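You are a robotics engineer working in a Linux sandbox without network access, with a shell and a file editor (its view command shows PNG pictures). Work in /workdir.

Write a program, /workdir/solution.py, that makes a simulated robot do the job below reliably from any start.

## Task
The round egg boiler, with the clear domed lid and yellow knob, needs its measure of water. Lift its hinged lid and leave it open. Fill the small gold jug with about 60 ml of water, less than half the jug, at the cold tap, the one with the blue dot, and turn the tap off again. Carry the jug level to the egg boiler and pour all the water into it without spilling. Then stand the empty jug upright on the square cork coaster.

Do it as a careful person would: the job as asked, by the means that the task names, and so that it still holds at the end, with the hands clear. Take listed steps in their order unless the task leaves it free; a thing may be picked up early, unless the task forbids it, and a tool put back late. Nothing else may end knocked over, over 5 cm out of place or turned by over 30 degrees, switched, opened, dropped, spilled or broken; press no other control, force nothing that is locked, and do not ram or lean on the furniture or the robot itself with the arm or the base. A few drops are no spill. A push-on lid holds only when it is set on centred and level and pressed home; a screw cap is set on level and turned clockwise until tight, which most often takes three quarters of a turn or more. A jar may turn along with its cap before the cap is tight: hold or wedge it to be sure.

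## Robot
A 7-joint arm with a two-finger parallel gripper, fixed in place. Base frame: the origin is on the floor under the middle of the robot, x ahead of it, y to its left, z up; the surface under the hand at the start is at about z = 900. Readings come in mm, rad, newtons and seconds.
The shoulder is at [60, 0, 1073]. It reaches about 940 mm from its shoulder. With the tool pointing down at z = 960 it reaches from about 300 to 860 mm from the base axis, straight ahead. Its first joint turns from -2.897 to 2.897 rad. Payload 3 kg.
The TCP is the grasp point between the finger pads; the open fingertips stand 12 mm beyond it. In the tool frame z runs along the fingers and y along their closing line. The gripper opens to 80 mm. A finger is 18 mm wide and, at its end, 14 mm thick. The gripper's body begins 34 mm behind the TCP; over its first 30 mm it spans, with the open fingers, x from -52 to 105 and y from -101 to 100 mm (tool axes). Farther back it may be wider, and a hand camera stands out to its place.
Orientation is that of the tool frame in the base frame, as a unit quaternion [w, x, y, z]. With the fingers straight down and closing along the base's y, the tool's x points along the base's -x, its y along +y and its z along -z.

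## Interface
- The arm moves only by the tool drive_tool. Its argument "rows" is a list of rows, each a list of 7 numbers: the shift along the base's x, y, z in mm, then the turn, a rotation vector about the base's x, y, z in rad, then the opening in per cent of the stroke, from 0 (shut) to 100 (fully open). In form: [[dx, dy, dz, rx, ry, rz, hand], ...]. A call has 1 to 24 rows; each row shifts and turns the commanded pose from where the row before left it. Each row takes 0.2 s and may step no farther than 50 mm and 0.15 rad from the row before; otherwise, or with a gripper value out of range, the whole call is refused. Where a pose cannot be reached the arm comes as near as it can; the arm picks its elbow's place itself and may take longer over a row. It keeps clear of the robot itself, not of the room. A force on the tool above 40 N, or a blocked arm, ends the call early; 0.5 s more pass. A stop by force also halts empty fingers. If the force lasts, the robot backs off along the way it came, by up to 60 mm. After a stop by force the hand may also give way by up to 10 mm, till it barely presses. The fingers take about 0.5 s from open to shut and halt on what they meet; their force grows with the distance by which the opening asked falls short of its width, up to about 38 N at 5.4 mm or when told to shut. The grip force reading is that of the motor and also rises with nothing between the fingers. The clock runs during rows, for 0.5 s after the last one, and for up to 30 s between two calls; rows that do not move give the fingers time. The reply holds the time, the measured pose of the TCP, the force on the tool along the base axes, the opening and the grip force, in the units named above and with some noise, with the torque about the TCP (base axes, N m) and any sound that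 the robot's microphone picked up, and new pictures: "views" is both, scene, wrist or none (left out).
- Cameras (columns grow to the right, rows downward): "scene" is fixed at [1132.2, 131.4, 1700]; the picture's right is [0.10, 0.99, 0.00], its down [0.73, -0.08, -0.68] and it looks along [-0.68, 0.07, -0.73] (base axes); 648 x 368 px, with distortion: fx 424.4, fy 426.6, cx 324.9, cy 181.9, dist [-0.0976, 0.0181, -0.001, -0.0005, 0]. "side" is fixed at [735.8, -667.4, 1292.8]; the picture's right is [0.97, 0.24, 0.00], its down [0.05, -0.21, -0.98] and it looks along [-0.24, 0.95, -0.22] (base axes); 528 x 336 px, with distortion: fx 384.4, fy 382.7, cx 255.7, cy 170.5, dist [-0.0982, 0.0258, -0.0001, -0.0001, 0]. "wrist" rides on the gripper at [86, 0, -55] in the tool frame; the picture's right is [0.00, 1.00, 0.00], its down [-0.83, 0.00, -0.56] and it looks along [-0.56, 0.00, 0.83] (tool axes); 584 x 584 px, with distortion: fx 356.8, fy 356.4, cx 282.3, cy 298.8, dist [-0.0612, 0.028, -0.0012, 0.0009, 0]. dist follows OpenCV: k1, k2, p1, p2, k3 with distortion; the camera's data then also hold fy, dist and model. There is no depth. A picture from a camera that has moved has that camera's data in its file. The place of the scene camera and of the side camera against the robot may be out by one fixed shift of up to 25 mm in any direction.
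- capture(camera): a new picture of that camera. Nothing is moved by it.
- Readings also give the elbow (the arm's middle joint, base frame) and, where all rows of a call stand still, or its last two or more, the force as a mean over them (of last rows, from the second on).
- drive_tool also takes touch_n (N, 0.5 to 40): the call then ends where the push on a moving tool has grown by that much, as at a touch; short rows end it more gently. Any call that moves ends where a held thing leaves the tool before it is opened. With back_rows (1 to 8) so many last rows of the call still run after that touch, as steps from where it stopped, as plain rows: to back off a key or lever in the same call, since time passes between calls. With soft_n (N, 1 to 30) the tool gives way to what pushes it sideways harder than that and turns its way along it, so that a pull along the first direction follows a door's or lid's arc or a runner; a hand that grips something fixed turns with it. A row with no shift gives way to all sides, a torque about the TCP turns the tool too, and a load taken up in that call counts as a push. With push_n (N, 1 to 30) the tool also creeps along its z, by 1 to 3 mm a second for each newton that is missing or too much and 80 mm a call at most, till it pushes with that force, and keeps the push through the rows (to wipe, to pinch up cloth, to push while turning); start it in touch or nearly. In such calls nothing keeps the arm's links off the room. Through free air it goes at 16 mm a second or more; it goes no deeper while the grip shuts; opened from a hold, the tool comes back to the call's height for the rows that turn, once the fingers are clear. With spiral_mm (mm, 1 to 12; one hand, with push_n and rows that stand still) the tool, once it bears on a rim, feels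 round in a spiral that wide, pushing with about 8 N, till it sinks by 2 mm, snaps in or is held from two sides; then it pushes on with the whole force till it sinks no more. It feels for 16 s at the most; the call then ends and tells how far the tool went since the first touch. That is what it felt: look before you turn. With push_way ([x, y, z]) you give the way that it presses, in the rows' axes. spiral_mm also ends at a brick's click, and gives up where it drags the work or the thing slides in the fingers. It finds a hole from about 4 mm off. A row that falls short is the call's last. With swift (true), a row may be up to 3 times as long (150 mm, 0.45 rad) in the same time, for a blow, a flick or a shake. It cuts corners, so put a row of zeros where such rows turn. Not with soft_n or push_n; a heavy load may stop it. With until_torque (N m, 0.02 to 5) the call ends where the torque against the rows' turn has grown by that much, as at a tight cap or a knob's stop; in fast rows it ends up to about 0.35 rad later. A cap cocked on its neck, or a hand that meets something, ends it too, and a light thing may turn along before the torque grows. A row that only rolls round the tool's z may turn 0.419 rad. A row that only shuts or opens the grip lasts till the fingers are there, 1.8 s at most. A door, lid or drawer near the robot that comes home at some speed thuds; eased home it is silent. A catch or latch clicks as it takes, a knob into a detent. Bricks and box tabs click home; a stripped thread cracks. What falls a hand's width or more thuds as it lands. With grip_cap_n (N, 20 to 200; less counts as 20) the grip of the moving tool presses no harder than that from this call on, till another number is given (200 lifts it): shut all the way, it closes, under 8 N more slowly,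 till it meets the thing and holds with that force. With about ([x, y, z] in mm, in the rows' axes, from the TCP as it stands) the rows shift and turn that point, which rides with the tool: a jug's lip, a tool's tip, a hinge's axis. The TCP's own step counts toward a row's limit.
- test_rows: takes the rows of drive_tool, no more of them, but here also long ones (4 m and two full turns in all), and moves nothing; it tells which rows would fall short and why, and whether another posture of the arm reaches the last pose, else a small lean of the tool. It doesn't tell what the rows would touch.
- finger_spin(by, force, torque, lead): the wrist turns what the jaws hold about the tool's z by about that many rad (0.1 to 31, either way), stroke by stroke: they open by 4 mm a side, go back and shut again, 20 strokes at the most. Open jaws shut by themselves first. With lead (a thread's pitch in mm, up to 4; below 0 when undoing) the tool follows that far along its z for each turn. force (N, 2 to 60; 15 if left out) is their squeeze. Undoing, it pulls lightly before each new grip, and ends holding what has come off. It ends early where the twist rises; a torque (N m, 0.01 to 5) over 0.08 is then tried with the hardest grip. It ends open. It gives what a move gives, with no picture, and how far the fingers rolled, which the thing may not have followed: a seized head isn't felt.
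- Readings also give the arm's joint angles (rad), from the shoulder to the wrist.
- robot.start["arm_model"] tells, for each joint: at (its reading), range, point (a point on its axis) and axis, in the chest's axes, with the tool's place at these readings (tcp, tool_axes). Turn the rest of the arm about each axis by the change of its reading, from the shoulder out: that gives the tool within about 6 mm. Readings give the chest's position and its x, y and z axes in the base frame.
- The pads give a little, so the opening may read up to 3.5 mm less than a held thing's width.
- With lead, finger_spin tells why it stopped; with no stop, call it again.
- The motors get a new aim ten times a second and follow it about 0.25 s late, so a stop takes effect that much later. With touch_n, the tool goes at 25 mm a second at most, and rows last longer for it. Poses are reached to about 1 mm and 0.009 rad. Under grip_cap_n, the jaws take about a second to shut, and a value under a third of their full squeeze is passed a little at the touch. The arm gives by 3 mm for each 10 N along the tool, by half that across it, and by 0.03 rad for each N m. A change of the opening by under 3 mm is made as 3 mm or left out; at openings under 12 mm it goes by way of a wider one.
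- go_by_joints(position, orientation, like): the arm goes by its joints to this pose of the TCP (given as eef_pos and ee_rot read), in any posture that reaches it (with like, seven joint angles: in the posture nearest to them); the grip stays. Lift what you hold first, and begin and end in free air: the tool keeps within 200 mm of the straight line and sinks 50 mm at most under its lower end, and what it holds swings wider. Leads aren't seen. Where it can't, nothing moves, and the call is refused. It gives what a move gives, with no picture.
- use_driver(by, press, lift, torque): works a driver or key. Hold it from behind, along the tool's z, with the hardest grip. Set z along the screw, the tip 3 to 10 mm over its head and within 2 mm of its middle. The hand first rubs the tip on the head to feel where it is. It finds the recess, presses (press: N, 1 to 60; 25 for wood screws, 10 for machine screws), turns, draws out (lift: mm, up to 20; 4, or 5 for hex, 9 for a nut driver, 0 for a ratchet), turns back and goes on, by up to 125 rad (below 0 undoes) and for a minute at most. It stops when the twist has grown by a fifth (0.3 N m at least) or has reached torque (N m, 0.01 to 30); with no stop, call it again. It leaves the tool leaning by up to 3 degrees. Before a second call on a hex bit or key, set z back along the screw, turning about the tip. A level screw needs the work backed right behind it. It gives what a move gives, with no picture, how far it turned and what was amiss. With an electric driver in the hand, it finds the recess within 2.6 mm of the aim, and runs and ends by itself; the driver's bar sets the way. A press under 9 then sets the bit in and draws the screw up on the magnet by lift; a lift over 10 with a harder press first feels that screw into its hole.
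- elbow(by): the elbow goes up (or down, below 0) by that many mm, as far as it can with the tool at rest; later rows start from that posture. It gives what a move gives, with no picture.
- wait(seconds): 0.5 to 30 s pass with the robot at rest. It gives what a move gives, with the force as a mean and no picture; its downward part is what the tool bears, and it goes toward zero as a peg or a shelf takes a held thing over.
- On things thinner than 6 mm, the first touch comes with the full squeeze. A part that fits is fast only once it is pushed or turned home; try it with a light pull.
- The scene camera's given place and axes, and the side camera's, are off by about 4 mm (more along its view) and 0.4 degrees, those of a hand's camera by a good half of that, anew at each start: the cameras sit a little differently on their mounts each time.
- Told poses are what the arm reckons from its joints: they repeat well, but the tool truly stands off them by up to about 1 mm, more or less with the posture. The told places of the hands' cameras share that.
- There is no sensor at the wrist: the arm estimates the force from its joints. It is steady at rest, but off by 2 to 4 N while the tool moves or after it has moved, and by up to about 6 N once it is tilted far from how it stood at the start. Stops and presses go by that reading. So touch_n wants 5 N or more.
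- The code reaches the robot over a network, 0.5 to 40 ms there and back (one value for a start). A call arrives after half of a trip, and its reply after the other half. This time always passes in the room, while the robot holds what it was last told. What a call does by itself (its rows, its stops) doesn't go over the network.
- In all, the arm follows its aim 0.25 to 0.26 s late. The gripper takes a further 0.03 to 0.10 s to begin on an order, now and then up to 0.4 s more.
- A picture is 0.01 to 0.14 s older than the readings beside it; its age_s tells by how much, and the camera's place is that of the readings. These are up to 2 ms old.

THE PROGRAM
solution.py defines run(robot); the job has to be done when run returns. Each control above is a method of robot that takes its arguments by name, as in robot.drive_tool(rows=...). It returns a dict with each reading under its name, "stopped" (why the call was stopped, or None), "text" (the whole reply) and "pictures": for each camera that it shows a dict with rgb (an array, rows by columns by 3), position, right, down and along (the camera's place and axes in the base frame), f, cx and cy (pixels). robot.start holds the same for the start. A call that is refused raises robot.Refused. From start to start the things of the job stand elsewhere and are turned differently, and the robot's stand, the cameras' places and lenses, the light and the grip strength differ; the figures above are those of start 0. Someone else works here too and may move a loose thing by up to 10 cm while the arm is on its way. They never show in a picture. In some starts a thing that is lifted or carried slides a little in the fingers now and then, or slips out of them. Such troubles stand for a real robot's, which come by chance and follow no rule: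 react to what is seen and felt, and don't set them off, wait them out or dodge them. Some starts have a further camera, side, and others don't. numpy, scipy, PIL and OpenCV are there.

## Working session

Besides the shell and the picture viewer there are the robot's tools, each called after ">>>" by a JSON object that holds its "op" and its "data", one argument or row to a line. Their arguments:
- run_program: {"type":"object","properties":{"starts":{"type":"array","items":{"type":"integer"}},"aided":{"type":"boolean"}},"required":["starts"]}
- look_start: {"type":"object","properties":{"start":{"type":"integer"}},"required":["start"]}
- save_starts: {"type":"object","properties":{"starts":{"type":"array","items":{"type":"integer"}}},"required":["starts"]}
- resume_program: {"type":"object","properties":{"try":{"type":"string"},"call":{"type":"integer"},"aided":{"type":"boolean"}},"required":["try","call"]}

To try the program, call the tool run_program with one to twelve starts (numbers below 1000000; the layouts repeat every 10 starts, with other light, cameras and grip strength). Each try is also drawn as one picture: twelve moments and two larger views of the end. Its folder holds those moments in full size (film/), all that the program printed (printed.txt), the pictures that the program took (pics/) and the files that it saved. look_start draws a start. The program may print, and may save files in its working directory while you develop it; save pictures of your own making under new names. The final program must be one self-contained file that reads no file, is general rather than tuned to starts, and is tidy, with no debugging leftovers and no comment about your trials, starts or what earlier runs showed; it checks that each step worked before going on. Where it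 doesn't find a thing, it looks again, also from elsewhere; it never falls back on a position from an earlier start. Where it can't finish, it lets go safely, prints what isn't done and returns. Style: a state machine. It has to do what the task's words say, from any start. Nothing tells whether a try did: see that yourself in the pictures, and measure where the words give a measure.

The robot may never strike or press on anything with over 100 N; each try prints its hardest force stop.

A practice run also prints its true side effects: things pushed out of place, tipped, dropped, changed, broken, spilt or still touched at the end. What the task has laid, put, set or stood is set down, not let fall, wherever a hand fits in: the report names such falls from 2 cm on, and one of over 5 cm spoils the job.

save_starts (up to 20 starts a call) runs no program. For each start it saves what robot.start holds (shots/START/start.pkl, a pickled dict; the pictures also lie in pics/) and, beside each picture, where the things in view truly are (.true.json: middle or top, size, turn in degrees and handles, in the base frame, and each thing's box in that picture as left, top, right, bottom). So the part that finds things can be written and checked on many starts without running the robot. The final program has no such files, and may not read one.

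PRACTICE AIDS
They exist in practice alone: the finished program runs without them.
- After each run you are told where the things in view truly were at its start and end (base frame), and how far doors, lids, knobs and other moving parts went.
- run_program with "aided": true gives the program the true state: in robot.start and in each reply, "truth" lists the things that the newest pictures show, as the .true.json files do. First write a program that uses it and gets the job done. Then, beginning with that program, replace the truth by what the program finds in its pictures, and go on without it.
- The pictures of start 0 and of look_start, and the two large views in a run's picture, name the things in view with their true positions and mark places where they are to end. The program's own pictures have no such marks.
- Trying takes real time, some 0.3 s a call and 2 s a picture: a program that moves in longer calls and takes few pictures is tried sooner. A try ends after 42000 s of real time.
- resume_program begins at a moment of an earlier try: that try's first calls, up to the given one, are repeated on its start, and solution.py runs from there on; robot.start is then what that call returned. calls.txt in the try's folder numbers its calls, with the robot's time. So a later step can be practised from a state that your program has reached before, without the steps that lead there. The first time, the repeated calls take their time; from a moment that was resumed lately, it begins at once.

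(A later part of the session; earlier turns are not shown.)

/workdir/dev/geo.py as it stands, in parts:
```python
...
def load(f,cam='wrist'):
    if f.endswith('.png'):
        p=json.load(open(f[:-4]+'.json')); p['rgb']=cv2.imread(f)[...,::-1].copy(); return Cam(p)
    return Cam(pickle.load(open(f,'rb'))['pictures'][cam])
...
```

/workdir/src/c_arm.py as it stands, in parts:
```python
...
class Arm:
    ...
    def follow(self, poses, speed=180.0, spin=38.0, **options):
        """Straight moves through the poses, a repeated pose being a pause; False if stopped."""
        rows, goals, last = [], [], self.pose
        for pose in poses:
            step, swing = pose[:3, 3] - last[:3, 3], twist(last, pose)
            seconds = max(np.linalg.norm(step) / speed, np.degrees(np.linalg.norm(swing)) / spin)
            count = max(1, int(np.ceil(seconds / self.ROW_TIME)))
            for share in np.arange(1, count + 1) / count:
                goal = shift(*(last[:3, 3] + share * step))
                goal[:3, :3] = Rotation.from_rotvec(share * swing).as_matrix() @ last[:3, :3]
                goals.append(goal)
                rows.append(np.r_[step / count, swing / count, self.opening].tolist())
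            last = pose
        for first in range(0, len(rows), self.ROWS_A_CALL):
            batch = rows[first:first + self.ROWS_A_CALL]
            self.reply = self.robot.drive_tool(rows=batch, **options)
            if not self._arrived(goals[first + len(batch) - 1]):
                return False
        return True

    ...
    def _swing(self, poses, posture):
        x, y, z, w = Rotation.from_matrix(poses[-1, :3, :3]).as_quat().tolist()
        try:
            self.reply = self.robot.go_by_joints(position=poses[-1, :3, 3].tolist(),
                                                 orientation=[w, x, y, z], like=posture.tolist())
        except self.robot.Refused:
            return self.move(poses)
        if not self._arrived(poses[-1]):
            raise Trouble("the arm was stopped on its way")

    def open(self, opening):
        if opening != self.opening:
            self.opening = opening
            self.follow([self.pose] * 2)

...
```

>>> {"op": "run_program", "data": {
  "starts": [120,121,122,123,124,125,126,127,128,129],
  "aided": false
}}

```text
start 120: the program ran to its end; ended at 261 s after 193 calls; force stops 0; side effects: none; picture: runs/043_start120/film.png
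truly, at the start (base frame, mm): egg boiler lid middle [733.0, 177.0, 1014.0], turned to -0.0 degrees (shut 0.0, open 95.0); gilt cream jug middle [763.0, -60.0, 943.0], turned -62.0 degrees; egg boiler middle [729.0, 179.0, 935.0], turned -119.0 degrees; cork coaster middle [478.0, 52.0, 902.0], turned 56.0 degrees
truly, at the end (base frame, mm): egg boiler lid middle [848.0, 109.0, 1062.0], turned to 89.6 degrees (shut 0.0, open 95.0); gilt cream jug middle [477.0, 64.0, 948.0], turned 97.0 degrees; egg boiler middle [731.0, 179.0, 935.0], turned -121.0 degrees; cork coaster middle [478.0, 52.0, 902.0], turned 56.0 degrees; egg boiler switch middle [657.0, 237.0, 932.0], turned to 0.0 degrees (shut 0.0, open 18.0); egg boiler plug middle [862.0, 284.0, 922.0], turned 45.0 degrees; egg boiler cord middle [920.0, 163.0, 916.0]; cold tap middle [640.0, 499.0, 1035.0], turned to -0.0 degrees (shut 0.0, open 90.0)
truly, parts that move: egg boiler lid turns from 0 (shut) to 95 (open) degrees: -0 at the start, -0 to 89.6 on the way, 89.6 at the end; egg boiler switch turns from 0 (shut) to 18 (open) degrees: 0 at the start, 0 to 0 on the way, 0 at the end; cold tap turns from 0 (shut) to 90 (open) degrees: 0 at the start, 0 to 8 on the way, -0 at the end; hot tap turns from 0 (shut) to 90 (open) degrees: 0 at the start, 0 to 0 on the way, 0 at the end; third net curtain turns from -4 (shut) to 80 (open) degrees: -0 at the start, -0 to -0 on the way, -0 at the end; soap drawer slides from 0 (shut) to 180 (open) mm: 0 at the start, 0 to 0 on the way, 0 at the end; round mirror turns from -25 (shut) to 15 (open) degrees: -0 at the start, -0 to -0 on the way, -0 at the end; washer programme dial turns from 0 (shut) to 225 (open) degrees: -0 at the start, -0 to -0 on the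 way, -0 at the end
Done: about 56 ml poured.

start 121: the program ran to its end; ended at 345 s after 249 calls; force stops 0; side effects: none; picture: runs/043_start121/film.png
truly, at the start (base frame, mm): egg boiler lid middle [365.0, 616.0, 1014.0], turned to -0.0 degrees (shut 0.0, open 95.0); gilt cream jug middle [468.0, 422.0, 943.0], turned -60.0 degrees; egg boiler middle [366.0, 612.0, 935.0], turned 12.0 degrees; cork coaster middle [316.0, 428.0, 902.0], turned -166.0 degrees
truly, at the end (base frame, mm): egg boiler lid middle [340.0, 744.0, 1063.0], turned to 88.3 degrees (shut 0.0, open 95.0); gilt cream jug middle [321.0, 414.0, 948.0], turned -61.0 degrees; egg boiler middle [366.0, 613.0, 935.0], turned 11.0 degrees; cork coaster middle [316.0, 428.0, 902.0], turned -166.0 degrees; egg boiler switch middle [372.0, 519.0, 932.0], turned to 0.0 degrees (shut 0.0, open 18.0); egg boiler cord middle [410.0, 770.0, 934.0]; cold tap middle [100.0, 805.0, 1035.0], turned to -0.0 degrees (shut 0.0, open 90.0); egg boiler plug middle [416.0, 810.0, 921.0], turned 86.0 degrees
truly, parts that move: egg boiler lid turns from 0 (shut) to 95 (open) degrees: -0 at the start, -0 to 88.3 on the way, 88.3 at the end; egg boiler switch turns from 0 (shut) to 18 (open) degrees: 0 at the start, 0 to 0 on the way, 0 at the end; cold tap turns from 0 (shut) to 90 (open) degrees: 0 at the start, 0 to 7.5 on the way, -0 at the end; hot tap turns from 0 (shut) to 90 (open) degrees: 0 at the start, 0 to 0 on the way, 0 at the end; third net curtain turns from -4 (shut) to 80 (open) degrees: -0 at the start, -0 to -0 on the way, -0 at the end; soap drawer slides from 0 (shut) to 180 (open) mm: 0 at the start, 0 to 0 on the way, 0 at the end; round mirror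 turns from -25 (shut) to 15 (open) degrees: -0 at the start, -0 to -0 on the way, -0 at the end; washer programme dial turns from 0 (shut) to 225 (open) degrees: -0 at the start, -0 to -0 on the way, -0 at the end
fill_jug: the jug has been moved
Done: about 60 ml poured.

start 122: the program ran to its end; ended at 312 s after 232 calls; force stops 0; side effects: none; picture: runs/043_start122/film.png
truly, at the start (base frame, mm): egg boiler lid middle [350.0, 646.0, 1014.0], turned to -0.0 degrees (shut 0.0, open 95.0); gilt cream jug middle [453.0, 388.0, 943.0], turned -25.0 degrees; egg boiler middle [355.0, 644.0, 935.0], turned 74.0 degrees; cork coaster middle [292.0, 449.0, 904.0], turned 35.0 degrees; cold tap middle [100.0, 805.0, 1035.0], turned to 0.0 degrees (shut 0.0, open 90.0); hot tap middle [-90.0, 811.0, 1035.0], turned to 0.0 degrees (shut 0.0, open 90.0)
truly, at the end (base frame, mm): egg boiler lid middle [216.0, 683.0, 1059.0], turned to 92.6 degrees (shut 0.0, open 95.0); gilt cream jug middle [301.0, 434.0, 949.0], turned -58.0 degrees; egg boiler middle [351.0, 644.0, 935.0], turned 74.0 degrees; cork coaster middle [292.0, 449.0, 904.0], turned 35.0 degrees; egg boiler switch middle [438.0, 607.0, 932.0], turned to 0.0 degrees (shut 0.0, open 18.0); cold tap middle [100.0, 805.0, 1035.0], turned to -0.0 degrees (shut 0.0, open 90.0); egg boiler cord middle [343.0, 771.0, 947.0]; egg boiler plug middle [408.0, 810.0, 921.0], turned 90.0 degrees
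truly, parts that move: egg boiler lid turns from 0 (shut) to 95 (open) degrees: -0 at the start, -0 to 92.6 on the way, 92.6 at the end; cold tap turns from 0 (shut) to 90 (open) degrees: 0 at the start, 0 to 7.5 on the way, -0 at the end; hot tap turns from 0 (shut) to 90 (open) degrees: 0 at the start, 0 to 0 on the way, 0 at the end; egg boiler switch turns from 0 (shut) to 18 (open) degrees: 0 at the start, 0 to 0 on the way, 0 at the end; third net curtain turns from -4 (shut) to 80 (open) degrees: -0 at the start, -0 to -0 on the way, -0 at the end; round mirror turns from -25 (shut) to 15 (open) degrees: -0 at the start, -0 to -0 on the way, -0 at the end; soap drawer slides from 0 (shut) to 180 (open) mm: 0 at the start, 0 to 0 on the way, 0 at the end; washer programme dial turns from 0 (shut) to 225 (open) degrees: -0 at the start, -0 to -0 on the way, -0 at the end
pour: the arm did not get there (stopped in row 4: the held thing left the tool; the commanded pose is now the measured one)
pour: the arm did not get there (stopped in row 5: the held thing left the tool; the commanded pose is now the measured one)
Done: about 67 ml poured.

start 123: the program ran to its end; ended at 253 s after 178 calls; force stops 0; side effects: none; picture: runs/043_start123/film.png
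truly, at the start (base frame, mm): egg boiler lid middle [565.0, -583.0, 1014.0], turned to -0.0 degrees (shut 0.0, open 95.0); gilt cream jug middle [258.0, -698.0, 943.0], turned -168.0 degrees; egg boiler middle [561.0, -582.0, 935.0], turned -96.0 degrees; cork coaster middle [258.0, -527.0, 902.0], turned 163.0 degrees
truly, at the end (base frame, mm): egg boiler lid middle [701.0, -596.0, 1061.0], turned to 90.4 degrees (shut 0.0, open 95.0); gilt cream jug middle [241.0, -533.0, 948.0], turned -159.0 degrees; egg boiler middle [564.0, -581.0, 935.0], turned -96.0 degrees; cork coaster middle [258.0, -527.0, 902.0], turned 163.0 degrees; egg boiler switch middle [472.0, -560.0, 932.0], turned to 0.0 degrees (shut 0.0, open 18.0); cold tap middle [705.0, -300.0, 1035.0], turned to -0.0 degrees (shut 0.0, open 90.0); egg boiler plug middle [710.0, -612.0, 921.0], turned 0.0 degrees; egg boiler cord middle [679.0, -677.0, 923.0]; tied bunch of daffodils middle [918.0, -373.0, 1087.0], turned 0.0 degrees
truly, parts that move: egg boiler lid turns from 0 (shut) to 95 (open) degrees: -0 at the start, -0 to 90.4 on the way, 90.4 at the end; cold tap turns from 0 (shut) to 90 (open) degrees: 0 at the start, 0 to 8.1 on the way, -0 at the end; hot tap turns from 0 (shut) to 90 (open) degrees: 0 at the start, 0 to 0 on the way, 0 at the end; third net curtain turns from -4 (shut) to 80 (open) degrees: -0 at the start, -0 to -0 on the way, -0 at the end; egg boiler switch turns from 0 (shut) to 18 (open) degrees: 0 at the start, 0 to 0 on the way, 0 at the end; soap drawer slides from 0 (shut) to 180 (open) mm: 0 at the start, 0 to 0 on the way, 0 at the end; round mirror turns from -25 (shut) to 15 (open) degrees: -0 at the start, -0 to -0 on the way, -0 at the end; second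 net curtain turns from -4 (shut) to 80 (open) degrees: -0 at the start, -0 to -0 on the way, -0 at the end
Done: about 58 ml poured.

start 124: the program ran to its end; ended at 252 s after 183 calls; force stops 0; side effects: none; picture: runs/043_start124/film.png
truly, at the start (base frame, mm): egg boiler lid middle [761.0, 368.0, 1014.0], turned to -0.0 degrees (shut 0.0, open 95.0); gilt cream jug middle [589.0, 132.0, 943.0], turned -31.0 degrees; egg boiler middle [758.0, 370.0, 935.0], turned -115.0 degrees; cork coaster middle [433.0, 248.0, 902.0], turned 39.0 degrees
truly, at the end (base frame, mm): egg boiler lid middle [882.0, 314.0, 1062.0], turned to 89.7 degrees (shut 0.0, open 95.0); gilt cream jug middle [447.0, 234.0, 948.0], turned -56.0 degrees; egg boiler middle [759.0, 372.0, 935.0], turned -115.0 degrees; cork coaster middle [433.0, 248.0, 902.0], turned 39.0 degrees; egg boiler switch middle [680.0, 423.0, 932.0], turned to 0.0 degrees (shut 0.0, open 18.0); egg boiler cord middle [856.0, 443.0, 915.0]; egg boiler plug middle [721.0, 566.0, 922.0], turned 45.0 degrees; kitchen roll middle [1029.0, 230.0, 1026.0], turned 45.0 degrees
truly, parts that move: egg boiler lid turns from 0 (shut) to 95 (open) degrees: -0 at the start, -0 to 89.7 on the way, 89.7 at the end; cold tap turns from 0 (shut) to 90 (open) degrees: 0 at the start, 0 to 7.5 on the way, -0 at the end; hot tap turns from 0 (shut) to 90 (open) degrees: 0 at the start, 0 to 0 on the way, 0 at the end; egg boiler switch turns from 0 (shut) to 18 (open) degrees: 0 at the start, 0 to 0 on the way, 0 at the end; round mirror turns from -25 (shut) to 15 (open) degrees: -0 at the start, -0 to -0 on the way, -0 at the end; soap drawer slides from 0 (shut) to 180 (open)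 mm: 0 at the start, 0 to 0 on the way, 0 at the end; third net curtain turns from -4 (shut) to 80 (open) degrees: -0 at the start, -0 to -0 on the way, -0 at the end; washer programme dial turns from 0 (shut) to 225 (open) degrees: -0 at the start, -0 to -0 on the way, -0 at the end
survey: cannot find the taps
Done: about 60 ml poured.

start 125: the program ran to its end; ended at 257 s after 202 calls; force stops 0; side effects: gilt cream jug was dragged, not carried; picture: runs/043_start125/film.png
truly, at the start (base frame, mm): egg boiler lid middle [540.0, 585.0, 1014.0], turned to -0.0 degrees (shut 0.0, open 95.0); gilt cream jug middle [567.0, 387.0, 943.0], turned -32.0 degrees; egg boiler middle [544.0, 584.0, 935.0], turned 77.0 degrees; cork coaster middle [233.0, 386.0, 902.0], turned -90.0 degrees
truly, at the end (base frame, mm): egg boiler lid middle [406.0, 615.0, 1061.0], turned to 90.8 degrees (shut 0.0, open 95.0); gilt cream jug middle [509.0, 420.0, 943.0], turned -36.0 degrees; egg boiler middle [541.0, 584.0, 935.0], turned 77.0 degrees; cork coaster middle [233.0, 386.0, 902.0], turned -90.0 degrees; cold tap middle [50.0, 755.0, 1035.0], turned to 0.3 degrees (shut 0.0, open 90.0); hot tap middle [-140.0, 761.0, 1035.0], turned to 0.0 degrees (shut 0.0, open 90.0); egg boiler cord middle [397.0, 666.0, 922.0]; sink plug middle [-240.0, 770.0, 918.0], turned 90.0 degrees; egg boiler plug middle [368.0, 760.0, 920.0], turned 88.0 degrees
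truly, parts that move: egg boiler lid turns from 0 (shut) to 95 (open) degrees: -0 at the start, -0 to 90.8 on the way, 90.8 at the end; cold tap turns from 0 (shut) to 90 (open) degrees: 0 at the start, 0 to 7.5 on the way, 0.3 at the end; hot tap turns from 0 (shut) to 90 (open) degrees: 0 at the start, 0 to 0 on the way, 0 at the end; third net curtain turns from -4 (shut) to 80 (open) degrees: -0 at the start, -0 to -0 on the way, -0 at the end; egg boiler switch turns from 0 (shut) to 18 (open) degrees: 0 at the start, 0 to 0 on the way, 0 at the end; round mirror turns from -25 (shut) to 15 (open) degrees: -0 at the start, -0 to -0 on the way, -0 at the end
fill_jug: the jug has been moved
fill_jug: the jug has been moved
fill_jug: the jug has been moved
fill_jug: the jug has been moved
fill_jug: the jug has been moved
fill_jug: the jug has been moved
fill_jug: the jug has been moved
fill_jug: the jug has been moved
fill_jug: the jug has been moved
Not done: fill the jug, pour the water, stand the empty jug on the coaster

start 126: the program ran to its end; ended at 267 s after 179 calls; force stops 0; side effects: none; picture: runs/043_start126/film.png
truly, at the start (base frame, mm): egg boiler lid middle [554.0, 437.0, 1014.0], turned to -0.0 degrees (shut 0.0, open 95.0); gilt cream jug middle [297.0, 351.0, 943.0], turned -46.0 degrees; egg boiler middle [550.0, 437.0, 935.0], turned -88.0 degrees; cork coaster middle [143.0, 354.0, 902.0], turned 155.0 degrees
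truly, at the end (base frame, mm): egg boiler lid middle [689.0, 439.0, 1061.0], turned to 90.0 degrees (shut 0.0, open 95.0); gilt cream jug middle [158.0, 354.0, 948.0], turned 16.0 degrees; egg boiler middle [552.0, 435.0, 935.0], turned -88.0 degrees; cork coaster middle [143.0, 354.0, 902.0], turned 155.0 degrees; egg boiler switch middle [459.0, 444.0, 932.0], turned to 0.0 degrees (shut 0.0, open 18.0); kitchen roll middle [817.0, 300.0, 1026.0], turned 45.0 degrees; egg boiler cord middle [654.0, 543.0, 916.0]; egg boiler plug middle [509.0, 637.0, 922.0], turned 45.0 degrees; round mirror middle [760.0, 718.0, 1151.0], turned to -0.0 degrees (shut -25.0, open 15.0); kitchen roll holder middle [817.0, 300.0, 1057.0], turned 45.0 degrees
truly, parts that move: egg boiler lid turns from 0 (shut) to 95 (open) degrees: -0 at the start, -0 to 90 on the way, 90 at the end; egg boiler switch turns from 0 (shut) to 18 (open) degrees: 0 at the start, 0 to 0 on the way, 0 at the end; round mirror turns from -25 (shut) to 15 (open) degrees: -0 at the start, -0 to -0 on the way, -0 at the end; cold tap turns from 0 (shut) to 90 (open) degrees: 0 at the start, 0 to 10.7 on the way, -0 at the end; hot tap turns from 0 (shut) to 90 (open) degrees: 0 at the start, 0 to 0 on the way, 0 at the end; second net curtain turns from -4 (shut) to 80 (open) degrees: -0 at the start, -0 to -0 on the way, -0 at the end; third net curtain turns from -4 (shut) to 80 (open) degrees: -0 at the start, -0 to -0 on the way, -0 at the end; soap drawer slides from 0 (shut) to 180 (open) mm: 0 at the start, 0 to 0 on the way, 0 at the end
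survey: cannot find the coaster
Done: about 63 ml poured.

start 127: the program ran to its end; ended at 229 s after 163 calls; force stops 0; side effects: none; picture: runs/043_start127/film.png
truly, at the start (base frame, mm): egg boiler lid middle [640.0, 354.0, 1014.0], turned to -0.0 degrees (shut 0.0, open 95.0); gilt cream jug middle [469.0, 94.0, 943.0], turned 113.0 degrees; egg boiler middle [637.0, 357.0, 935.0], turned -137.0 degrees; cork coaster middle [385.0, 302.0, 902.0], turned 17.0 degrees
truly, at the end (base frame, mm): egg boiler lid middle [735.0, 260.0, 1062.0], turned to 89.1 degrees (shut 0.0, open 95.0); gilt cream jug middle [398.0, 287.0, 948.0], turned -47.0 degrees; egg boiler middle [640.0, 356.0, 935.0], turned -135.0 degrees; cork coaster middle [385.0, 302.0, 902.0], turned 18.0 degrees; egg boiler switch middle [583.0, 431.0, 932.0], turned to 0.0 degrees (shut 0.0, open 18.0); egg boiler cord middle [793.0, 355.0, 916.0]; egg boiler plug middle [721.0, 496.0, 922.0], turned 45.0 degrees
truly, parts that move: egg boiler lid turns from 0 (shut) to 95 (open) degrees: -0 at the start, -0 to 89.1 on the way, 89.1 at the end; cold tap turns from 0 (shut) to 90 (open) degrees: 0 at the start, 0 to 8.2 on the way, -0 at the end; egg boiler switch turns from 0 (shut) to 18 (open) degrees: 0 at the start, 0 to 0 on the way, 0 at the end; hot tap turns from 0 (shut) to 90 (open) degrees: 0 at the start, 0 to 0 on the way, 0 at the end; third net curtain turns from -4 (shut) to 80 (open) degrees: -0 at the start, -0 to -0 on the way, -0 at the end; round mirror turns from -25 (shut) to 15 (open) degrees: -0 at the start, -0 to -0 on the way, -0 at the end; washer programme dial turns from 0 (shut) to 225 (open) degrees: -0 at the start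, -0 to -0 on the way, -0 at the end; soap drawer slides from 0 (shut) to 180 (open) mm: 0 at the start, 0 to 0 on the way, 0 at the end
Done: about 60 ml poured.

start 128: the program ran to its end; ended at 249 s after 172 calls; force stops 0; side effects: none; picture: runs/043_start128/film.png
truly, at the start (base frame, mm): egg boiler lid middle [510.0, 603.0, 1014.0], turned to -0.0 degrees (shut 0.0, open 95.0); gilt cream jug middle [684.0, 494.0, 943.0], turned -92.0 degrees; egg boiler middle [510.0, 598.0, 935.0], turned -12.0 degrees; cork coaster middle [464.0, 317.0, 902.0], turned 154.0 degrees; cold tap middle [150.0, 755.0, 1035.0], turned to 0.0 degrees (shut 0.0, open 90.0); egg boiler switch middle [479.0, 509.0, 932.0], turned to 0.0 degrees (shut 0.0, open 18.0)
truly, at the end (base frame, mm): egg boiler lid middle [539.0, 733.0, 1062.0], turned to 90.0 degrees (shut 0.0, open 95.0); gilt cream jug middle [482.0, 312.0, 948.0], turned -22.0 degrees; egg boiler middle [510.0, 600.0, 935.0], turned -12.0 degrees; cork coaster middle [464.0, 317.0, 902.0], turned 154.0 degrees; egg boiler switch middle [478.0, 511.0, 932.0], turned to 0.0 degrees (shut 0.0, open 18.0); egg boiler plug middle [462.0, 760.0, 921.0], turned 91.0 degrees; egg boiler cord middle [570.0, 755.0, 949.0]; cold tap middle [150.0, 755.0, 1035.0], turned to -0.0 degrees (shut 0.0, open 90.0)
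truly, parts that move: egg boiler lid turns from 0 (shut) to 95 (open) degrees: -0 at the start, -0 to 90 on the way, 90 at the end; cold tap turns from 0 (shut) to 90 (open) degrees: 0 at the start, 0 to 7.6 on the way, -0 at the end; egg boiler switch turns from 0 (shut) to 18 (open) degrees: 0 at the start, 0 to 0 on the way, 0 at the end; hot tap turns from 0 (shut) to 90 (open) degrees: 0 at the start, 0 to 0 on the way, 0 at the end; third net curtain turns from -4 (shut) to 80 (open) degrees: -0 at the start, -0 to -0 on the way, -0 at the end; round mirror turns from -25 (shut) to 15 (open) degrees: -0 at the start, -0 to -0 on the way, -0 at the end; soap drawer slides from 0 (shut) to 180 (open) mm: 0 at the start, 0 to 0 on the way, 0 at the end; second net curtain turns from -4 (shut) to 80 (open) degrees: -0 at the start, -0 to -0 on the way, -0 at the end
Done: about 60 ml poured.

start 129: the program ran to its end; ended at 249 s after 196 calls; force stops 0; side effects: none; picture: runs/043_start129/film.png
truly, at the start (base frame, mm): egg boiler lid middle [527.0, -568.0, 1014.0], turned to -0.0 degrees (shut 0.0, open 95.0); gilt cream jug middle [371.0, -813.0, 943.0], turned -179.0 degrees; egg boiler middle [523.0, -566.0, 935.0], turned -105.0 degrees; cork coaster middle [333.0, -596.0, 902.0], turned 143.0 degrees
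truly, at the end (base frame, mm): egg boiler lid middle [656.0, -604.0, 1062.0], turned to 89.9 degrees (shut 0.0, open 95.0); gilt cream jug middle [330.0, -579.0, 948.0], turned 85.0 degrees; egg boiler middle [524.0, -567.0, 935.0], turned -106.0 degrees; cork coaster middle [333.0, -596.0, 902.0], turned 143.0 degrees; egg boiler switch middle [437.0, -531.0, 932.0], turned to 0.0 degrees (shut 0.0, open 18.0); cold tap middle [755.0, -350.0, 1035.0], turned to -0.0 degrees (shut 0.0, open 90.0); egg boiler cord middle [696.0, -697.0, 909.0]
truly, parts that move: egg boiler lid turns from 0 (shut) to 95 (open) degrees: -0 at the start, -0 to 89.9 on the way, 89.9 at the end; cold tap turns from 0 (shut) to 90 (open) degrees: 0 at the start, 0 to 8.1 on the way, -0 at the end; hot tap turns from 0 (shut) to 90 (open) degrees: 0 at the start, 0 to 0 on the way, 0 at the end; third net curtain turns from -4 (shut) to 80 (open) degrees: -0 at the start, -0 to -0 on the way, -0 at the end; egg boiler switch turns from 0 (shut) to 18 (open) degrees: 0 at the start, 0 to 0 on the way, 0 at the end; soap drawer slides from 0 (shut) to 180 (open) mm: 0 at the start, 0 to 0 on the way, 0 at the end; washer programme dial turns from 0 (shut) to 225 (open) degrees: -0 at the start, -0 to -0 on the way, -0 at the end; washer power key slides from 0 (shut) to 3 (open) mm: -0 at the start, -0 to -0 on the way, -0 at the end
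Done: about 62 ml poured.
```

View /workdir/runs/043_start125/film.png

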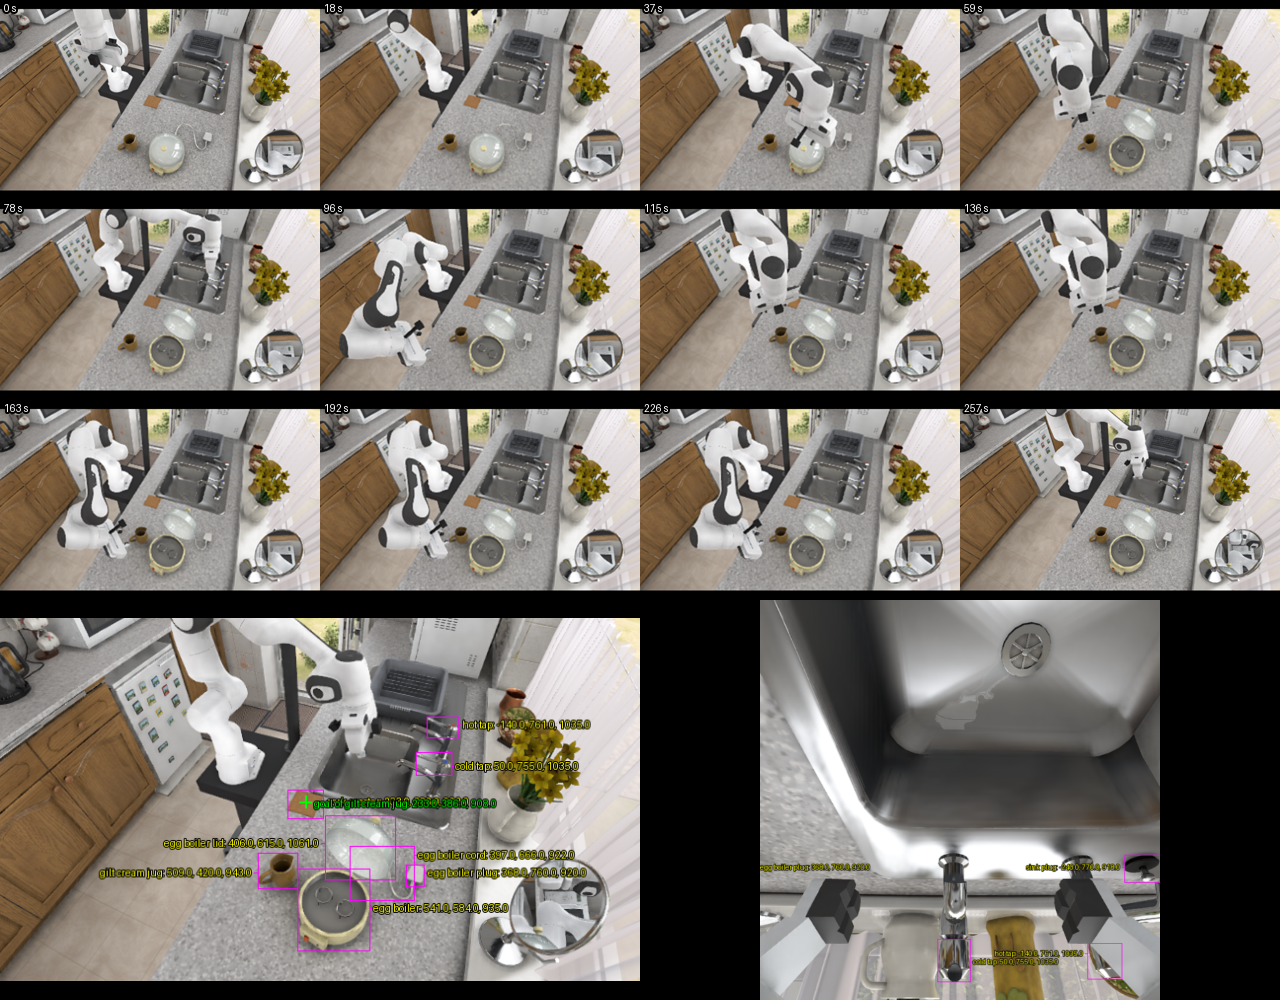

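```bash
cd /workdir; awk '$2>60 && $2<135 {print $1,$2,$4}' runs/043_start125/calls.txt | sed 's/drive_tool/d/;s/go_by_joints/g/;s/capture/C/;s/wait/w/' | tr '\n' ';'; echo; python3 - <<'E'
import glob,json
for f in sorted(glob.glob('/workdir/runs/043_start125/pics/*_wrist.json'))[8:32]:
    d=json.load(open(f)); print(f[-14:-11],[round(x) for x in d['position']],end='; ')
E
```

```text
39 62.2 d;40 63.7 g;41 65.9 g;42 67.9 g;43 70.0 d;44 72.6 d;45 74.5 d;46 75.7 d;47 77.0 d;48 78.1 d;49 80.4 g;50 81.8 g;51 81.8 C;52 83.6 g;53 85.3 g;54 86.8 g;55 86.8 C;56 90.3 d;57 92.3 g;58 93.1 d;59 93.1 C;60 94.9 d;61 96.1 d;62 98.2 g;63 98.3 C;64 101.8 d;65 103.9 g;66 104.6 d;67 104.6 C;68 105.9 d;69 105.9 C;70 107.0 d;71 107.0 C;72 108.2 d;73 108.2 C;74 109.6 d;75 110.7 d;76 112.1 d;77 113.0 d;78 115.3 g;79 115.3 C;80 118.8 d;81 120.8 g;82 121.5 d;83 121.6 C;84 122.8 d;85 122.8 C;86 123.8 d;87 123.9 C;88 125.2 d;89 125.2 C;90 126.7 d;91 127.8 d;92 129.1 d;93 130.3 d;94 132.4 g;95 132.5 C;
030 [616, 566, 1191]; 032 [622, 564, 1166]; 034 [630, 563, 1138]; 044 [412, 471, 1321]; 047 [468, 332, 1222]; 063 [53, 426, 1077]; 068 [472, 334, 1222]; 073 [626, 348, 1129]; 078 [418, 362, 1222]; 083 [565, 378, 1130]; 085 [548, 390, 1108]; 087 [533, 403, 1089]; 090 [518, 415, 1069]; 097 [421, 361, 1222]; 102 [566, 376, 1129]; 104 [548, 390, 1109]; 106 [533, 402, 1089]; 108 [518, 414, 1070]; 115 [421, 361, 1221]; 120 [564, 377, 1129]; 122 [548, 390, 1108]; 124 [533, 402, 1089]; 126 [517, 414, 1069]; 133 [420, 360, 1222]; 
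```

```bash
cd /workdir; ls; ls src dev | head -100; cat src/d_eyes.py
```

```text
build.sh
dev
pics
runs
shots
solution.py
src
start0
dev:
base.py
col.py
data.py
e1.py
e10.py
e11.py
e2.py
e3.py
e4.py
e5.py
e6.py
e7.py
e8.py
e9.py
ex.py
gauge.pkl
geo.py
kin.py
lay.py
levels.pkl
m.png
m1.png
m2.png
m3.png
m_boiler.png
m_coaster.png
m_jug.png
m_scene.png
m_side.png
m_taps.png
m_wrist.png
mast.py
mg.py
mont.py
o1.txt
ov.py
pk.py
pv.py
q.py
solution_dev_029.py
solution_final_035.py
solution_final_b.py
solution_final_c.py
t1.py
t2.py
t3.py
t4.py
t5.py
t6.py
t7.py
t8.py
tc.py
td.py
te.py
tf.py
tg.py
tg2.py
tg3.py
tl.py
tl2.py
tm.py
tn.py
tp.py
tq.py
tq2.py
tq3.py
tr.py
ts.py
ts2.py
tv.py
tv1.py
tv2.py
tv3.py
tw.py
tx.py
ty.py

src:
a_geo.py
b_plan.py
c_arm.py
d_eyes.py
d_eyes_truth.py
e_job.py
z_dbg.py
# ---------------------------------------------------------------------------- seeing

def ring(radius, height, x=0.0):
    angle = np.linspace(0, 2 * np.pi, 20, endpoint=False)
    return np.c_[x + radius * np.cos(angle), radius * np.sin(angle), np.full(len(angle), height)]


def box(xs, ys, zs):
    return np.array(list(product(xs, ys, zs)), float)


def ramp(values, low, high):
    return np.clip((values - low) / (high - low), 0, 1)


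class Shape:
    """Convex pieces, each the hull of its points."""

    def __init__(self, *pieces):
        self.points = np.vstack(pieces)
        self.cuts = np.cumsum([len(piece) for piece in pieces])[:-1]

    @classmethod
    def chain(cls, *sections):
        """Each series of sections is joined up, one section to the next."""
        return cls(*[np.vstack(pair) for series in sections for pair in zip(series, series[1:])])


BEAD = 5.8 * np.array([way / np.linalg.norm(way) for way in box(*[(-1, 0, 1)] * 3) if way.any()])
JUG = Shape.chain([ring(radius, height) for height, radius in JUG_PROFILE],
                  [BEAD + (x, 0, z) for x, z in JUG_HANDLE], [ring(26, 78), ring(4, SPOUT[2], SPOUT[0] - 3)])
JUG_MOUTH = Shape(ring(24, SPOUT[2]))
BOILER = Shape(np.vstack([ring(80, 5), ring(BOILER_RADIUS, 14), ring(BOILER_RADIUS, BOILER_RIM)]),
               box((-95, -70), (-36, 36), (11, 46)))
BOILER_MOUTH = Shape(ring(77, BOILER_RIM))
SWITCH = Shape(box((-103, -96), (-9, 9), (22, 38)))
DOME = Shape(np.vstack([ring(86, 72), ring(81, 100), ring(61, 125), ring(30, 140)]))
LID_KNOB = Shape.chain([ring(6, 141, KNOB[0]), ring(6, 150, KNOB[0]), ring(12.5, 153, KNOB[0]),
                        ring(11.5, 164, KNOB[0])])
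COASTER = Shape(box(*[(-COASTER_SIDE / 2, COASTER_SIDE / 2)] * 2, (1, COASTER_HEIGHT)))
FINGER = Shape.chain([box((-10, 10), (-1, 16), [13]), box((-11, 11), (-1, 18), [-12]),
                      box((-14, 14), (6, 45), [-34])])
PALM = Shape(box((-52, 33), (-100, 100), [-33]))

SOLID, VAGUE, OTHER = 1, 2, 3     # parts of a mask: in the thing's colour, perhaps so, not so

# A thing as seen: its pose, how well the picture agrees (0 to 1), how much of it is in view.
Sighting = namedtuple("Sighting", "pose match share")


class View:
    """One wrist picture: where points fall in it, and how much of each sought colour it shows."""

    def __init__(self, picture):
        self.pose = shift(*picture["position"])
        axes = np.transpose([picture[axis] for axis in ("right", "down", "along")])
        self.pose[:3, :3] = Rotation.from_matrix(axes).as_matrix()
        self.lens = np.array([[picture["f"], 0, picture["cx"]], [0, picture["fy"], picture["cy"]], [0, 0, 1.0]])
        self.distortion = np.array(picture["dist"], float)
        rgb = cv2.GaussianBlur(picture["rgb"].astype(np.float32), (0, 0), 0.7)
        hue, colourful, value = cv2.split(cv2.cvtColor(self._balanced(rgb), cv2.COLOR_RGB2HSV))
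        self.grey = rgb.mean(2)
        self.light = value / np.median(value)
        self.pale = self.light * (1 - colourful)
        self.free = np.ones(hue.shape, bool)                      # not covered by the hand or its load
        red = np.abs(wrap(hue))
        self.colours = {
            "gold": ramp(colourful, 0.15, 0.31) * ramp(hue, 30.5, 33.5) * ramp(hue, 47, 43),
            "cork": (ramp(colourful, 0.22, 0.36) * ramp(hue, 20, 24) * ramp(hue, 34.5, 32)
                     * ramp(self.light, 0.3, 0.45)),
            "cream": (ramp(colourful, 0.07, 0.16) * ramp(colourful, 0.5, 0.4)
                      * ramp(hue, 41, 46) * ramp(hue, 74, 64) * ramp(self.light, 0.35, 0.5)),
            "orange": ramp(colourful, 0.35, 0.55) * ramp(red, 26, 22),
            "blue": ramp(colourful, 0.14, 0.26) * ramp(np.abs(hue - 228), 22, 14) * ramp(self.light, 0.45, 0.6),
            "red": ramp(colourful, 0.14, 0.26) * ramp(red, 16, 10) * ramp(self.light, 0.45, 0.6)}

    @staticmethod
    def _balanced(rgb):
        """The picture without its colour cast: the commonest nearly grey tint is made grey."""
        sample = rgb[::4, ::4].reshape(-1, 3)
        sample = np.maximum(sample[(sample.min(1) > 50) & (sample.max(1) < 245)], 1)
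        tints, cast = np.log(sample / sample[:, 1:2]), np.zeros(3)
        for width in (0.12, 0.08, 0.05, 0.05):
            weights = np.exp(-((tints - cast) ** 2).sum(1) / (2 * width ** 2))
            cast = weights @ tints / max(weights.sum(), 1e-9)
        return rgb * np.exp(-cast).astype(np.float32)

    def pixels(self, points):
        x, y, depth = seen_from(self.pose, points)
        x, y = x / np.maximum(depth, 3), y / np.maximum(depth, 3)
        k1, k2, p1, p2, k3 = self.distortion
        square = np.minimum(x * x + y * y, 2.5)
        gain = 1 + square * (k1 + square * (k2 + square * k3)) + 2 * (p1 * y + p2 * x)
        flat = np.stack([x * gain + p2 * square, y * gain + p1 * square], -1)
        return np.clip(flat * np.diag(self.lens)[:2] + self.lens[:2, 2], -4000, 4000)

    def draw(self, *layers):
        """Mask of layers (shape, pose, value), each drawn over those before."""
        mask = np.zeros(self.free.shape, np.uint8)
        for shape, pose, value in layers:
            corners = np.int32(np.round(16 * self.pixels(place(pose, shape.points))))
            for piece in np.split(corners, shape.cuts):
                cv2.fillConvexPoly(mask, cv2.convexHull(piece), value, shift=4)
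        return mask

    def cover(self, *parts):
        """Disregard what lies behind the parts (shape, pose)."""
        mask = self.draw(*[(shape, pose, OTHER) for shape, pose in parts])
        self.free &= cv2.dilate(mask, np.ones((5, 5), np.uint8)) == 0

    def share_in_view(self, points):
        columns, rows = np.int32(self.pixels(points)).T + 1
        free = np.pad(self.free, 1)
        return free[np.clip(rows, 0, free.shape[0] - 1), np.clip(columns, 0, free.shape[1] - 1)].mean()

    def patches(self, colour, height):
        """Patches of a colour, largest first, as (point, area in mm²) if they lie at that height."""
        mask = np.uint8((self.colours[colour] > 0.5) & self.free)
        _, _, stats, centres = cv2.connectedComponentsWithStats(mask)
        found = []
        for i in 1 + np.argsort(-stats[1:, cv2.CC_STAT_AREA])[:40]:
            flat = cv2.undistortPoints(centres[i].reshape(1, 1, 2), self.lens, self.distortion).ravel()
            ray = self.pose[:3, :3] @ np.r_[flat, 1]
            depth = (TOP + height - self.pose[2, 3]) / min(ray[2], -1e-3)
            point = self.pose[:3, 3] + depth * ray
            if 250 < np.linalg.norm(point[:2] - SHOULDER) < 1100:
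                area = stats[i, cv2.CC_STAT_AREA] * (depth / self.lens[0, 0]) ** 2 / np.linalg.norm(ray)
                found.append((point, area))
        return found

    def score(self, colour, mask, strictness=1.0):
        """Pixels of the colour on a thing's mask, less those that lack it on its solid part."""
        left, top, width, height = cv2.boundingRect(mask)
        part = np.s_[top:top + height, left:left + width]
        mask, found = mask[part] * self.free[part], self.colours[colour][part]
        solid = found[mask == SOLID]
        return float(solid.sum() + found[mask == VAGUE].sum() - strictness * (1 - solid).sum())

    def match(self, colour, mask):
        """The colour's share on the thing's solid part, less its share in a band round the thing."""
        near, far = (cv2.dilate(mask, np.ones((size, size), np.uint8)) > 0 for size in (5, 15))
        inside, outside = (cv2.mean(self.colours[colour], np.uint8(part & self.free))[0]
                           for part in (mask == SOLID, far & ~near))
        return inside - outside


def climb(score, start, steps):
    """The figures near start that score best."""
    for scale in (1.0, 0.3):
        simplex = np.vstack([start, start + scale * np.diag(steps)])
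        options = {"initial_simplex": simplex, "xatol": 0.4, "fatol": np.inf, "maxfev": 120}
        start = minimize(lambda figures: -score(figures), start, method="Nelder-Mead", options=options).x
    return start


class Eyes:
    """Finds the things by fitting their outlines to the colours in wrist pictures."""

    # Its colour and shape, the height and the areas of its patches, and the first guesses at a patch.
    Look = namedtuple("Look", "colour shape height areas offsets yaws")
    LOOKS = {"jug": Look("gold", JUG, 45, (1500, 11000), (-14, 0, 14), range(0, 360, 20)),
             "boiler": Look("cream", BOILER, 45, (500, 20000), range(-80, 81, 20), range(0, 360, 40)),
             "coaster": Look("cork", COASTER, 5, (1200, 11000), (-14, 0, 14), range(0, 90, 15))}
    SURE, GOOD, POOR = 0.77, 0.6, 0.42                            # grades of a match

    def __init__(self, arm, world):
        self.arm, self.world = arm, world
        self.mount = np.linalg.inv(arm.pose) @ View(arm.reply["pictures"]["wrist"]).pose

    def view(self):
        view = View(self.arm.picture())
        hand, gap = self._hand(view), shift(y=self.arm.width / 2)
        view.cover((PALM, hand), (FINGER, hand @ gap), (FINGER, hand @ turn("z", 180) @ gap))
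        return view

    def _hand(self, view):
        return view.pose @ np.linalg.inv(self.mount)

    # ---- things on the worktop

    def search(self, view, name, earlier=()):
        """All sightings of the thing in the view; of the taps' two dots, one may be in an earlier view."""
        if name == "taps":
            return self._taps([view, *earlier])
        look, sightings = self.LOOKS[name], []
        points = [point for point, area in view.patches(look.colour, look.height)
                  if look.areas[0] < area < look.areas[1]]
        for point in points[:4]:
            if all(np.linalg.norm(point[:2] - seen.pose[:2, 3]) > 110 for seen in sightings):
                guesses = [standing(point[0] + x, point[1] + y, yaw)
                           for x, y, yaw in product(look.offsets, look.offsets, look.yaws)]
                seen = self._refine(view, name, self._rough(view, name, guesses))
                if seen.match > self.GOOD and seen.share > 0.7:
                    sightings.append(seen)
        return sightings

    def note(self, name, sightings):
        """Take the best of the sightings that lie on the worktop as the thing's pose, if any."""
        if name != "taps" and self.world.taps is not None:
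            sightings = [seen for seen in sightings if self.world.on_worktop(seen.pose[:3, 3])]
        if sightings:
            setattr(self.world, name, max(sightings, key=lambda seen: seen.match).pose)
        return bool(sightings)

    def locate(self, view, name):
        """Measure a thing in a view that is aimed at it; False if it does not show."""
        world = self.world
        if name != "jug" and world.jug is not None:
            view.cover((JUG, world.jug))
        sightings = self.search(view, name)
        if not sightings and name != "taps":
            seen = self._refine(view, name, getattr(world, name))
            sightings = [seen] if seen.match > self.GOOD and seen.share > 0.35 else []
        if not self.note(name, sightings):
            return False
        if name == "boiler":
            world.lid = self._lid_angle(view)
            world.boiler = self._refine(view, name, world.boiler).pose
        if name == "jug" and world.coaster is not None and apart(world.jug, world.coaster) < 55:
            raised = standing(*world.jug[:2, 3], yaw_of(world.jug), TOP + COASTER_HEIGHT)
            world.jug = self._refine(view, name, raised).pose
        return True

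    def unmoved(self, view, name):
        """Whether the thing is where it is thought to be, as far as the view tells."""
        known = getattr(self.world, name)
        if view.share_in_view(place(known, self.LOOKS[name].shape.points)) < 0.25:
            return True
        seen = self._refine(view, name, known)
        return (seen.match > self.POOR and apart(seen.pose, known) < 13
                and abs(wrap(yaw_of(seen.pose) - yaw_of(known))) < 22)

    @staticmethod
    def _taps(views):
        dots = [[point for view in views for point, area in view.patches(colour, DOT_HEIGHT) if 10 < area < 220]
                for colour in ("blue", "red")]
        sightings = []
        for blue, red in product(*dots):
            miss = abs(np.linalg.norm(red - blue) - np.hypot(*HOT_TAP))
            yaw = heading(red - blue) - heading(np.array(HOT_TAP))
            if miss < 12 and abs(wrap(yaw - bearing(blue))) < 70:
                sightings.append(Sighting(standing(*blue[:2], yaw), 1 - miss / 60, 1.0))
        return sightings

    def _lid_angle(self, view):
        """The angle that best explains the knob and the part of the rim that the lid leaves bare."""
        return max(range(96), key=lambda lid: view.score("cream", self._boiler(view, self.world.boiler, lid))
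                   - abs(lid - self.world.lid))

    def _rough(self, view, name, guesses):
        """The best of the guesses, fitted leniently and tried at all turns."""
        def score(pose):
            return self._score(view, name, pose, 0.25)

        pose = self._fit(score, max(guesses, key=score))
        turns = [turned_about(pivot, "z", np.arange(0, 360, 8)) for pivot in ((0, 0, 0), KNOB)]
        return self._fit(score, max(pose @ np.concatenate(turns), key=score))

    def _refine(self, view, name, pose):
        return self._sighting(view, name, self._fit(lambda pose: self._score(view, name, pose), pose))

    @staticmethod
    def _fit(score, pose):
        level = pose[2, 3]
        return standing(*climb(lambda figures: score(standing(*figures, level)),
                               np.r_[pose[:2, 3], yaw_of(pose)], (6, 6, 8)), level)

    def _sighting(self, view, name, pose):
        look = self.LOOKS[name]
        return Sighting(pose, view.match(look.colour, self._outline(view, name, pose)),
                        view.share_in_view(place(pose, look.shape.points)))

    def _score(self, view, name, pose, strictness=1.0):
        score = view.score(self.LOOKS[name].colour, self._outline(view, name, pose), strictness)
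        if name == "boiler":
            score += view.score("orange", view.draw((SWITCH, pose, SOLID)), 0.25)
        return score

    def _outline(self, view, name, pose):
        if name == "boiler":
            return self._boiler(view, pose, self.world.lid)
        if name == "jug":
            return view.draw((JUG, pose, SOLID), (JUG_MOUTH, pose, VAGUE))
        return view.draw((COASTER, pose, SOLID))

    @staticmethod
    def _boiler(view, pose, lid):
        hinged = pose @ turned_about(HINGE, "y", lid)
        lid_layers = [(DOME, hinged, OTHER), (LID_KNOB, hinged, SOLID)]
        x, _, z = seen_from(hinged, view.pose[:3, 3]) - KNOB
        knob_in_front = z - 0.25 * x > -15
        return view.draw((BOILER, pose, SOLID), (BOILER_MOUTH, pose, OTHER), (SWITCH, pose, OTHER),
                         *lid_layers[::1 if knob_in_front else -1])

    # ---- the jug in the hand, and water

    def held_jug(self, view, expected):
        """The jug's pose in the tool's frame; it may have turned and shifted between the pads."""
        hand = self._hand(view)

        def held(figures):
            return shift(*figures[1:]) @ turn("y", figures[0]) @ expected

        def score(figures):
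            return self._score(view, "jug", hand @ held(figures)) - 40 * (figures[1:] ** 2).sum()

        start = max((np.array([pitch, 0.0, 0.0, 0.0]) for pitch in range(-24, 25, 3)), key=score)
        found = held(climb(score, start, (3, 3, 3, 3)))
        if self._sighting(view, "jug", hand @ found).match < self.POOR:
            raise Trouble("the jug does not sit properly in the hand")
        return found

    def water_in_jug(self, view):
        """Seen from above, water shows light through the neck and a bare bottom dark."""
        neck = view.draw((Shape(ring(19, 68)), self.world.jug, SOLID))
        depths = [neck & view.draw((Shape(ring(radius, height)), self.world.jug, SOLID))
                  for height, radius in ((4, 20), (12, 26), (20, 29))]
        sight = next((depth for depth in depths if depth.sum() > 0.12 * neck.sum()), neck)
        return np.median(view.light[sight > 0]) > 0.38

    def water_amount(self, view):
        """The ml in the standing jug, by where light water meets the dark far wall; None if it does not."""
        jug, step = self.world.jug, 0.25
        heights = np.arange(JUG_BOTTOM, 40, step)
        radii = np.interp(heights, *np.transpose(JUG_PROFILE)) - JUG_WALL
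        away = heading(jug[:3, 3] - view.pose[:3, 3]) + np.arange(-20, 21, 2)
        wall = view.pixels(place(standing(*jug[:2, 3], away, jug[2, 3]), np.c_[radii, 0 * radii, heights]))
        shade = np.median(cv2.remap(view.pale, np.float32(wall), None, cv2.INTER_LINEAR), 0)
        below, above = shade[:-12], shade[12:]
        edge = np.argmax(below - above)
        steep = apart(jug, view.pose) < 0.85 * (view.pose[2, 3] - jug[2, 3] - heights[-1])
        if not steep or np.median(shade[:edge + 1]) < 0.25 or below[edge] < 1.6 * above[edge]:
            return None
        return float(np.pi * (radii[:edge + 6] ** 2).sum() * step / 1000)

    def stream(self, view):
        """Whether water runs: it shows as light dashes under the outlet, before the basin's wall."""
        line = view.pixels(place(self.world.taps, [(OUTLET[0], 0, z) for z in range(30, -100, -1)]))
        along = (line[-1] - line[0]) / np.linalg.norm(line[-1] - line[0])
        across = np.arange(-30, 31)[:, None] * [-along[1], along[0]]
        strip = cv2.blur(cv2.remap(view.grey, np.float32(line[:, None] + across), None, cv2.INTER_LINEAR), (1, 3))
        wall = cv2.morphologyEx(strip, cv2.MORPH_OPEN, np.ones((1, 13), np.uint8))
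        return (strip > 1.12 * wall + 1)[:, 14:47].any(1).mean() > 0.3
```

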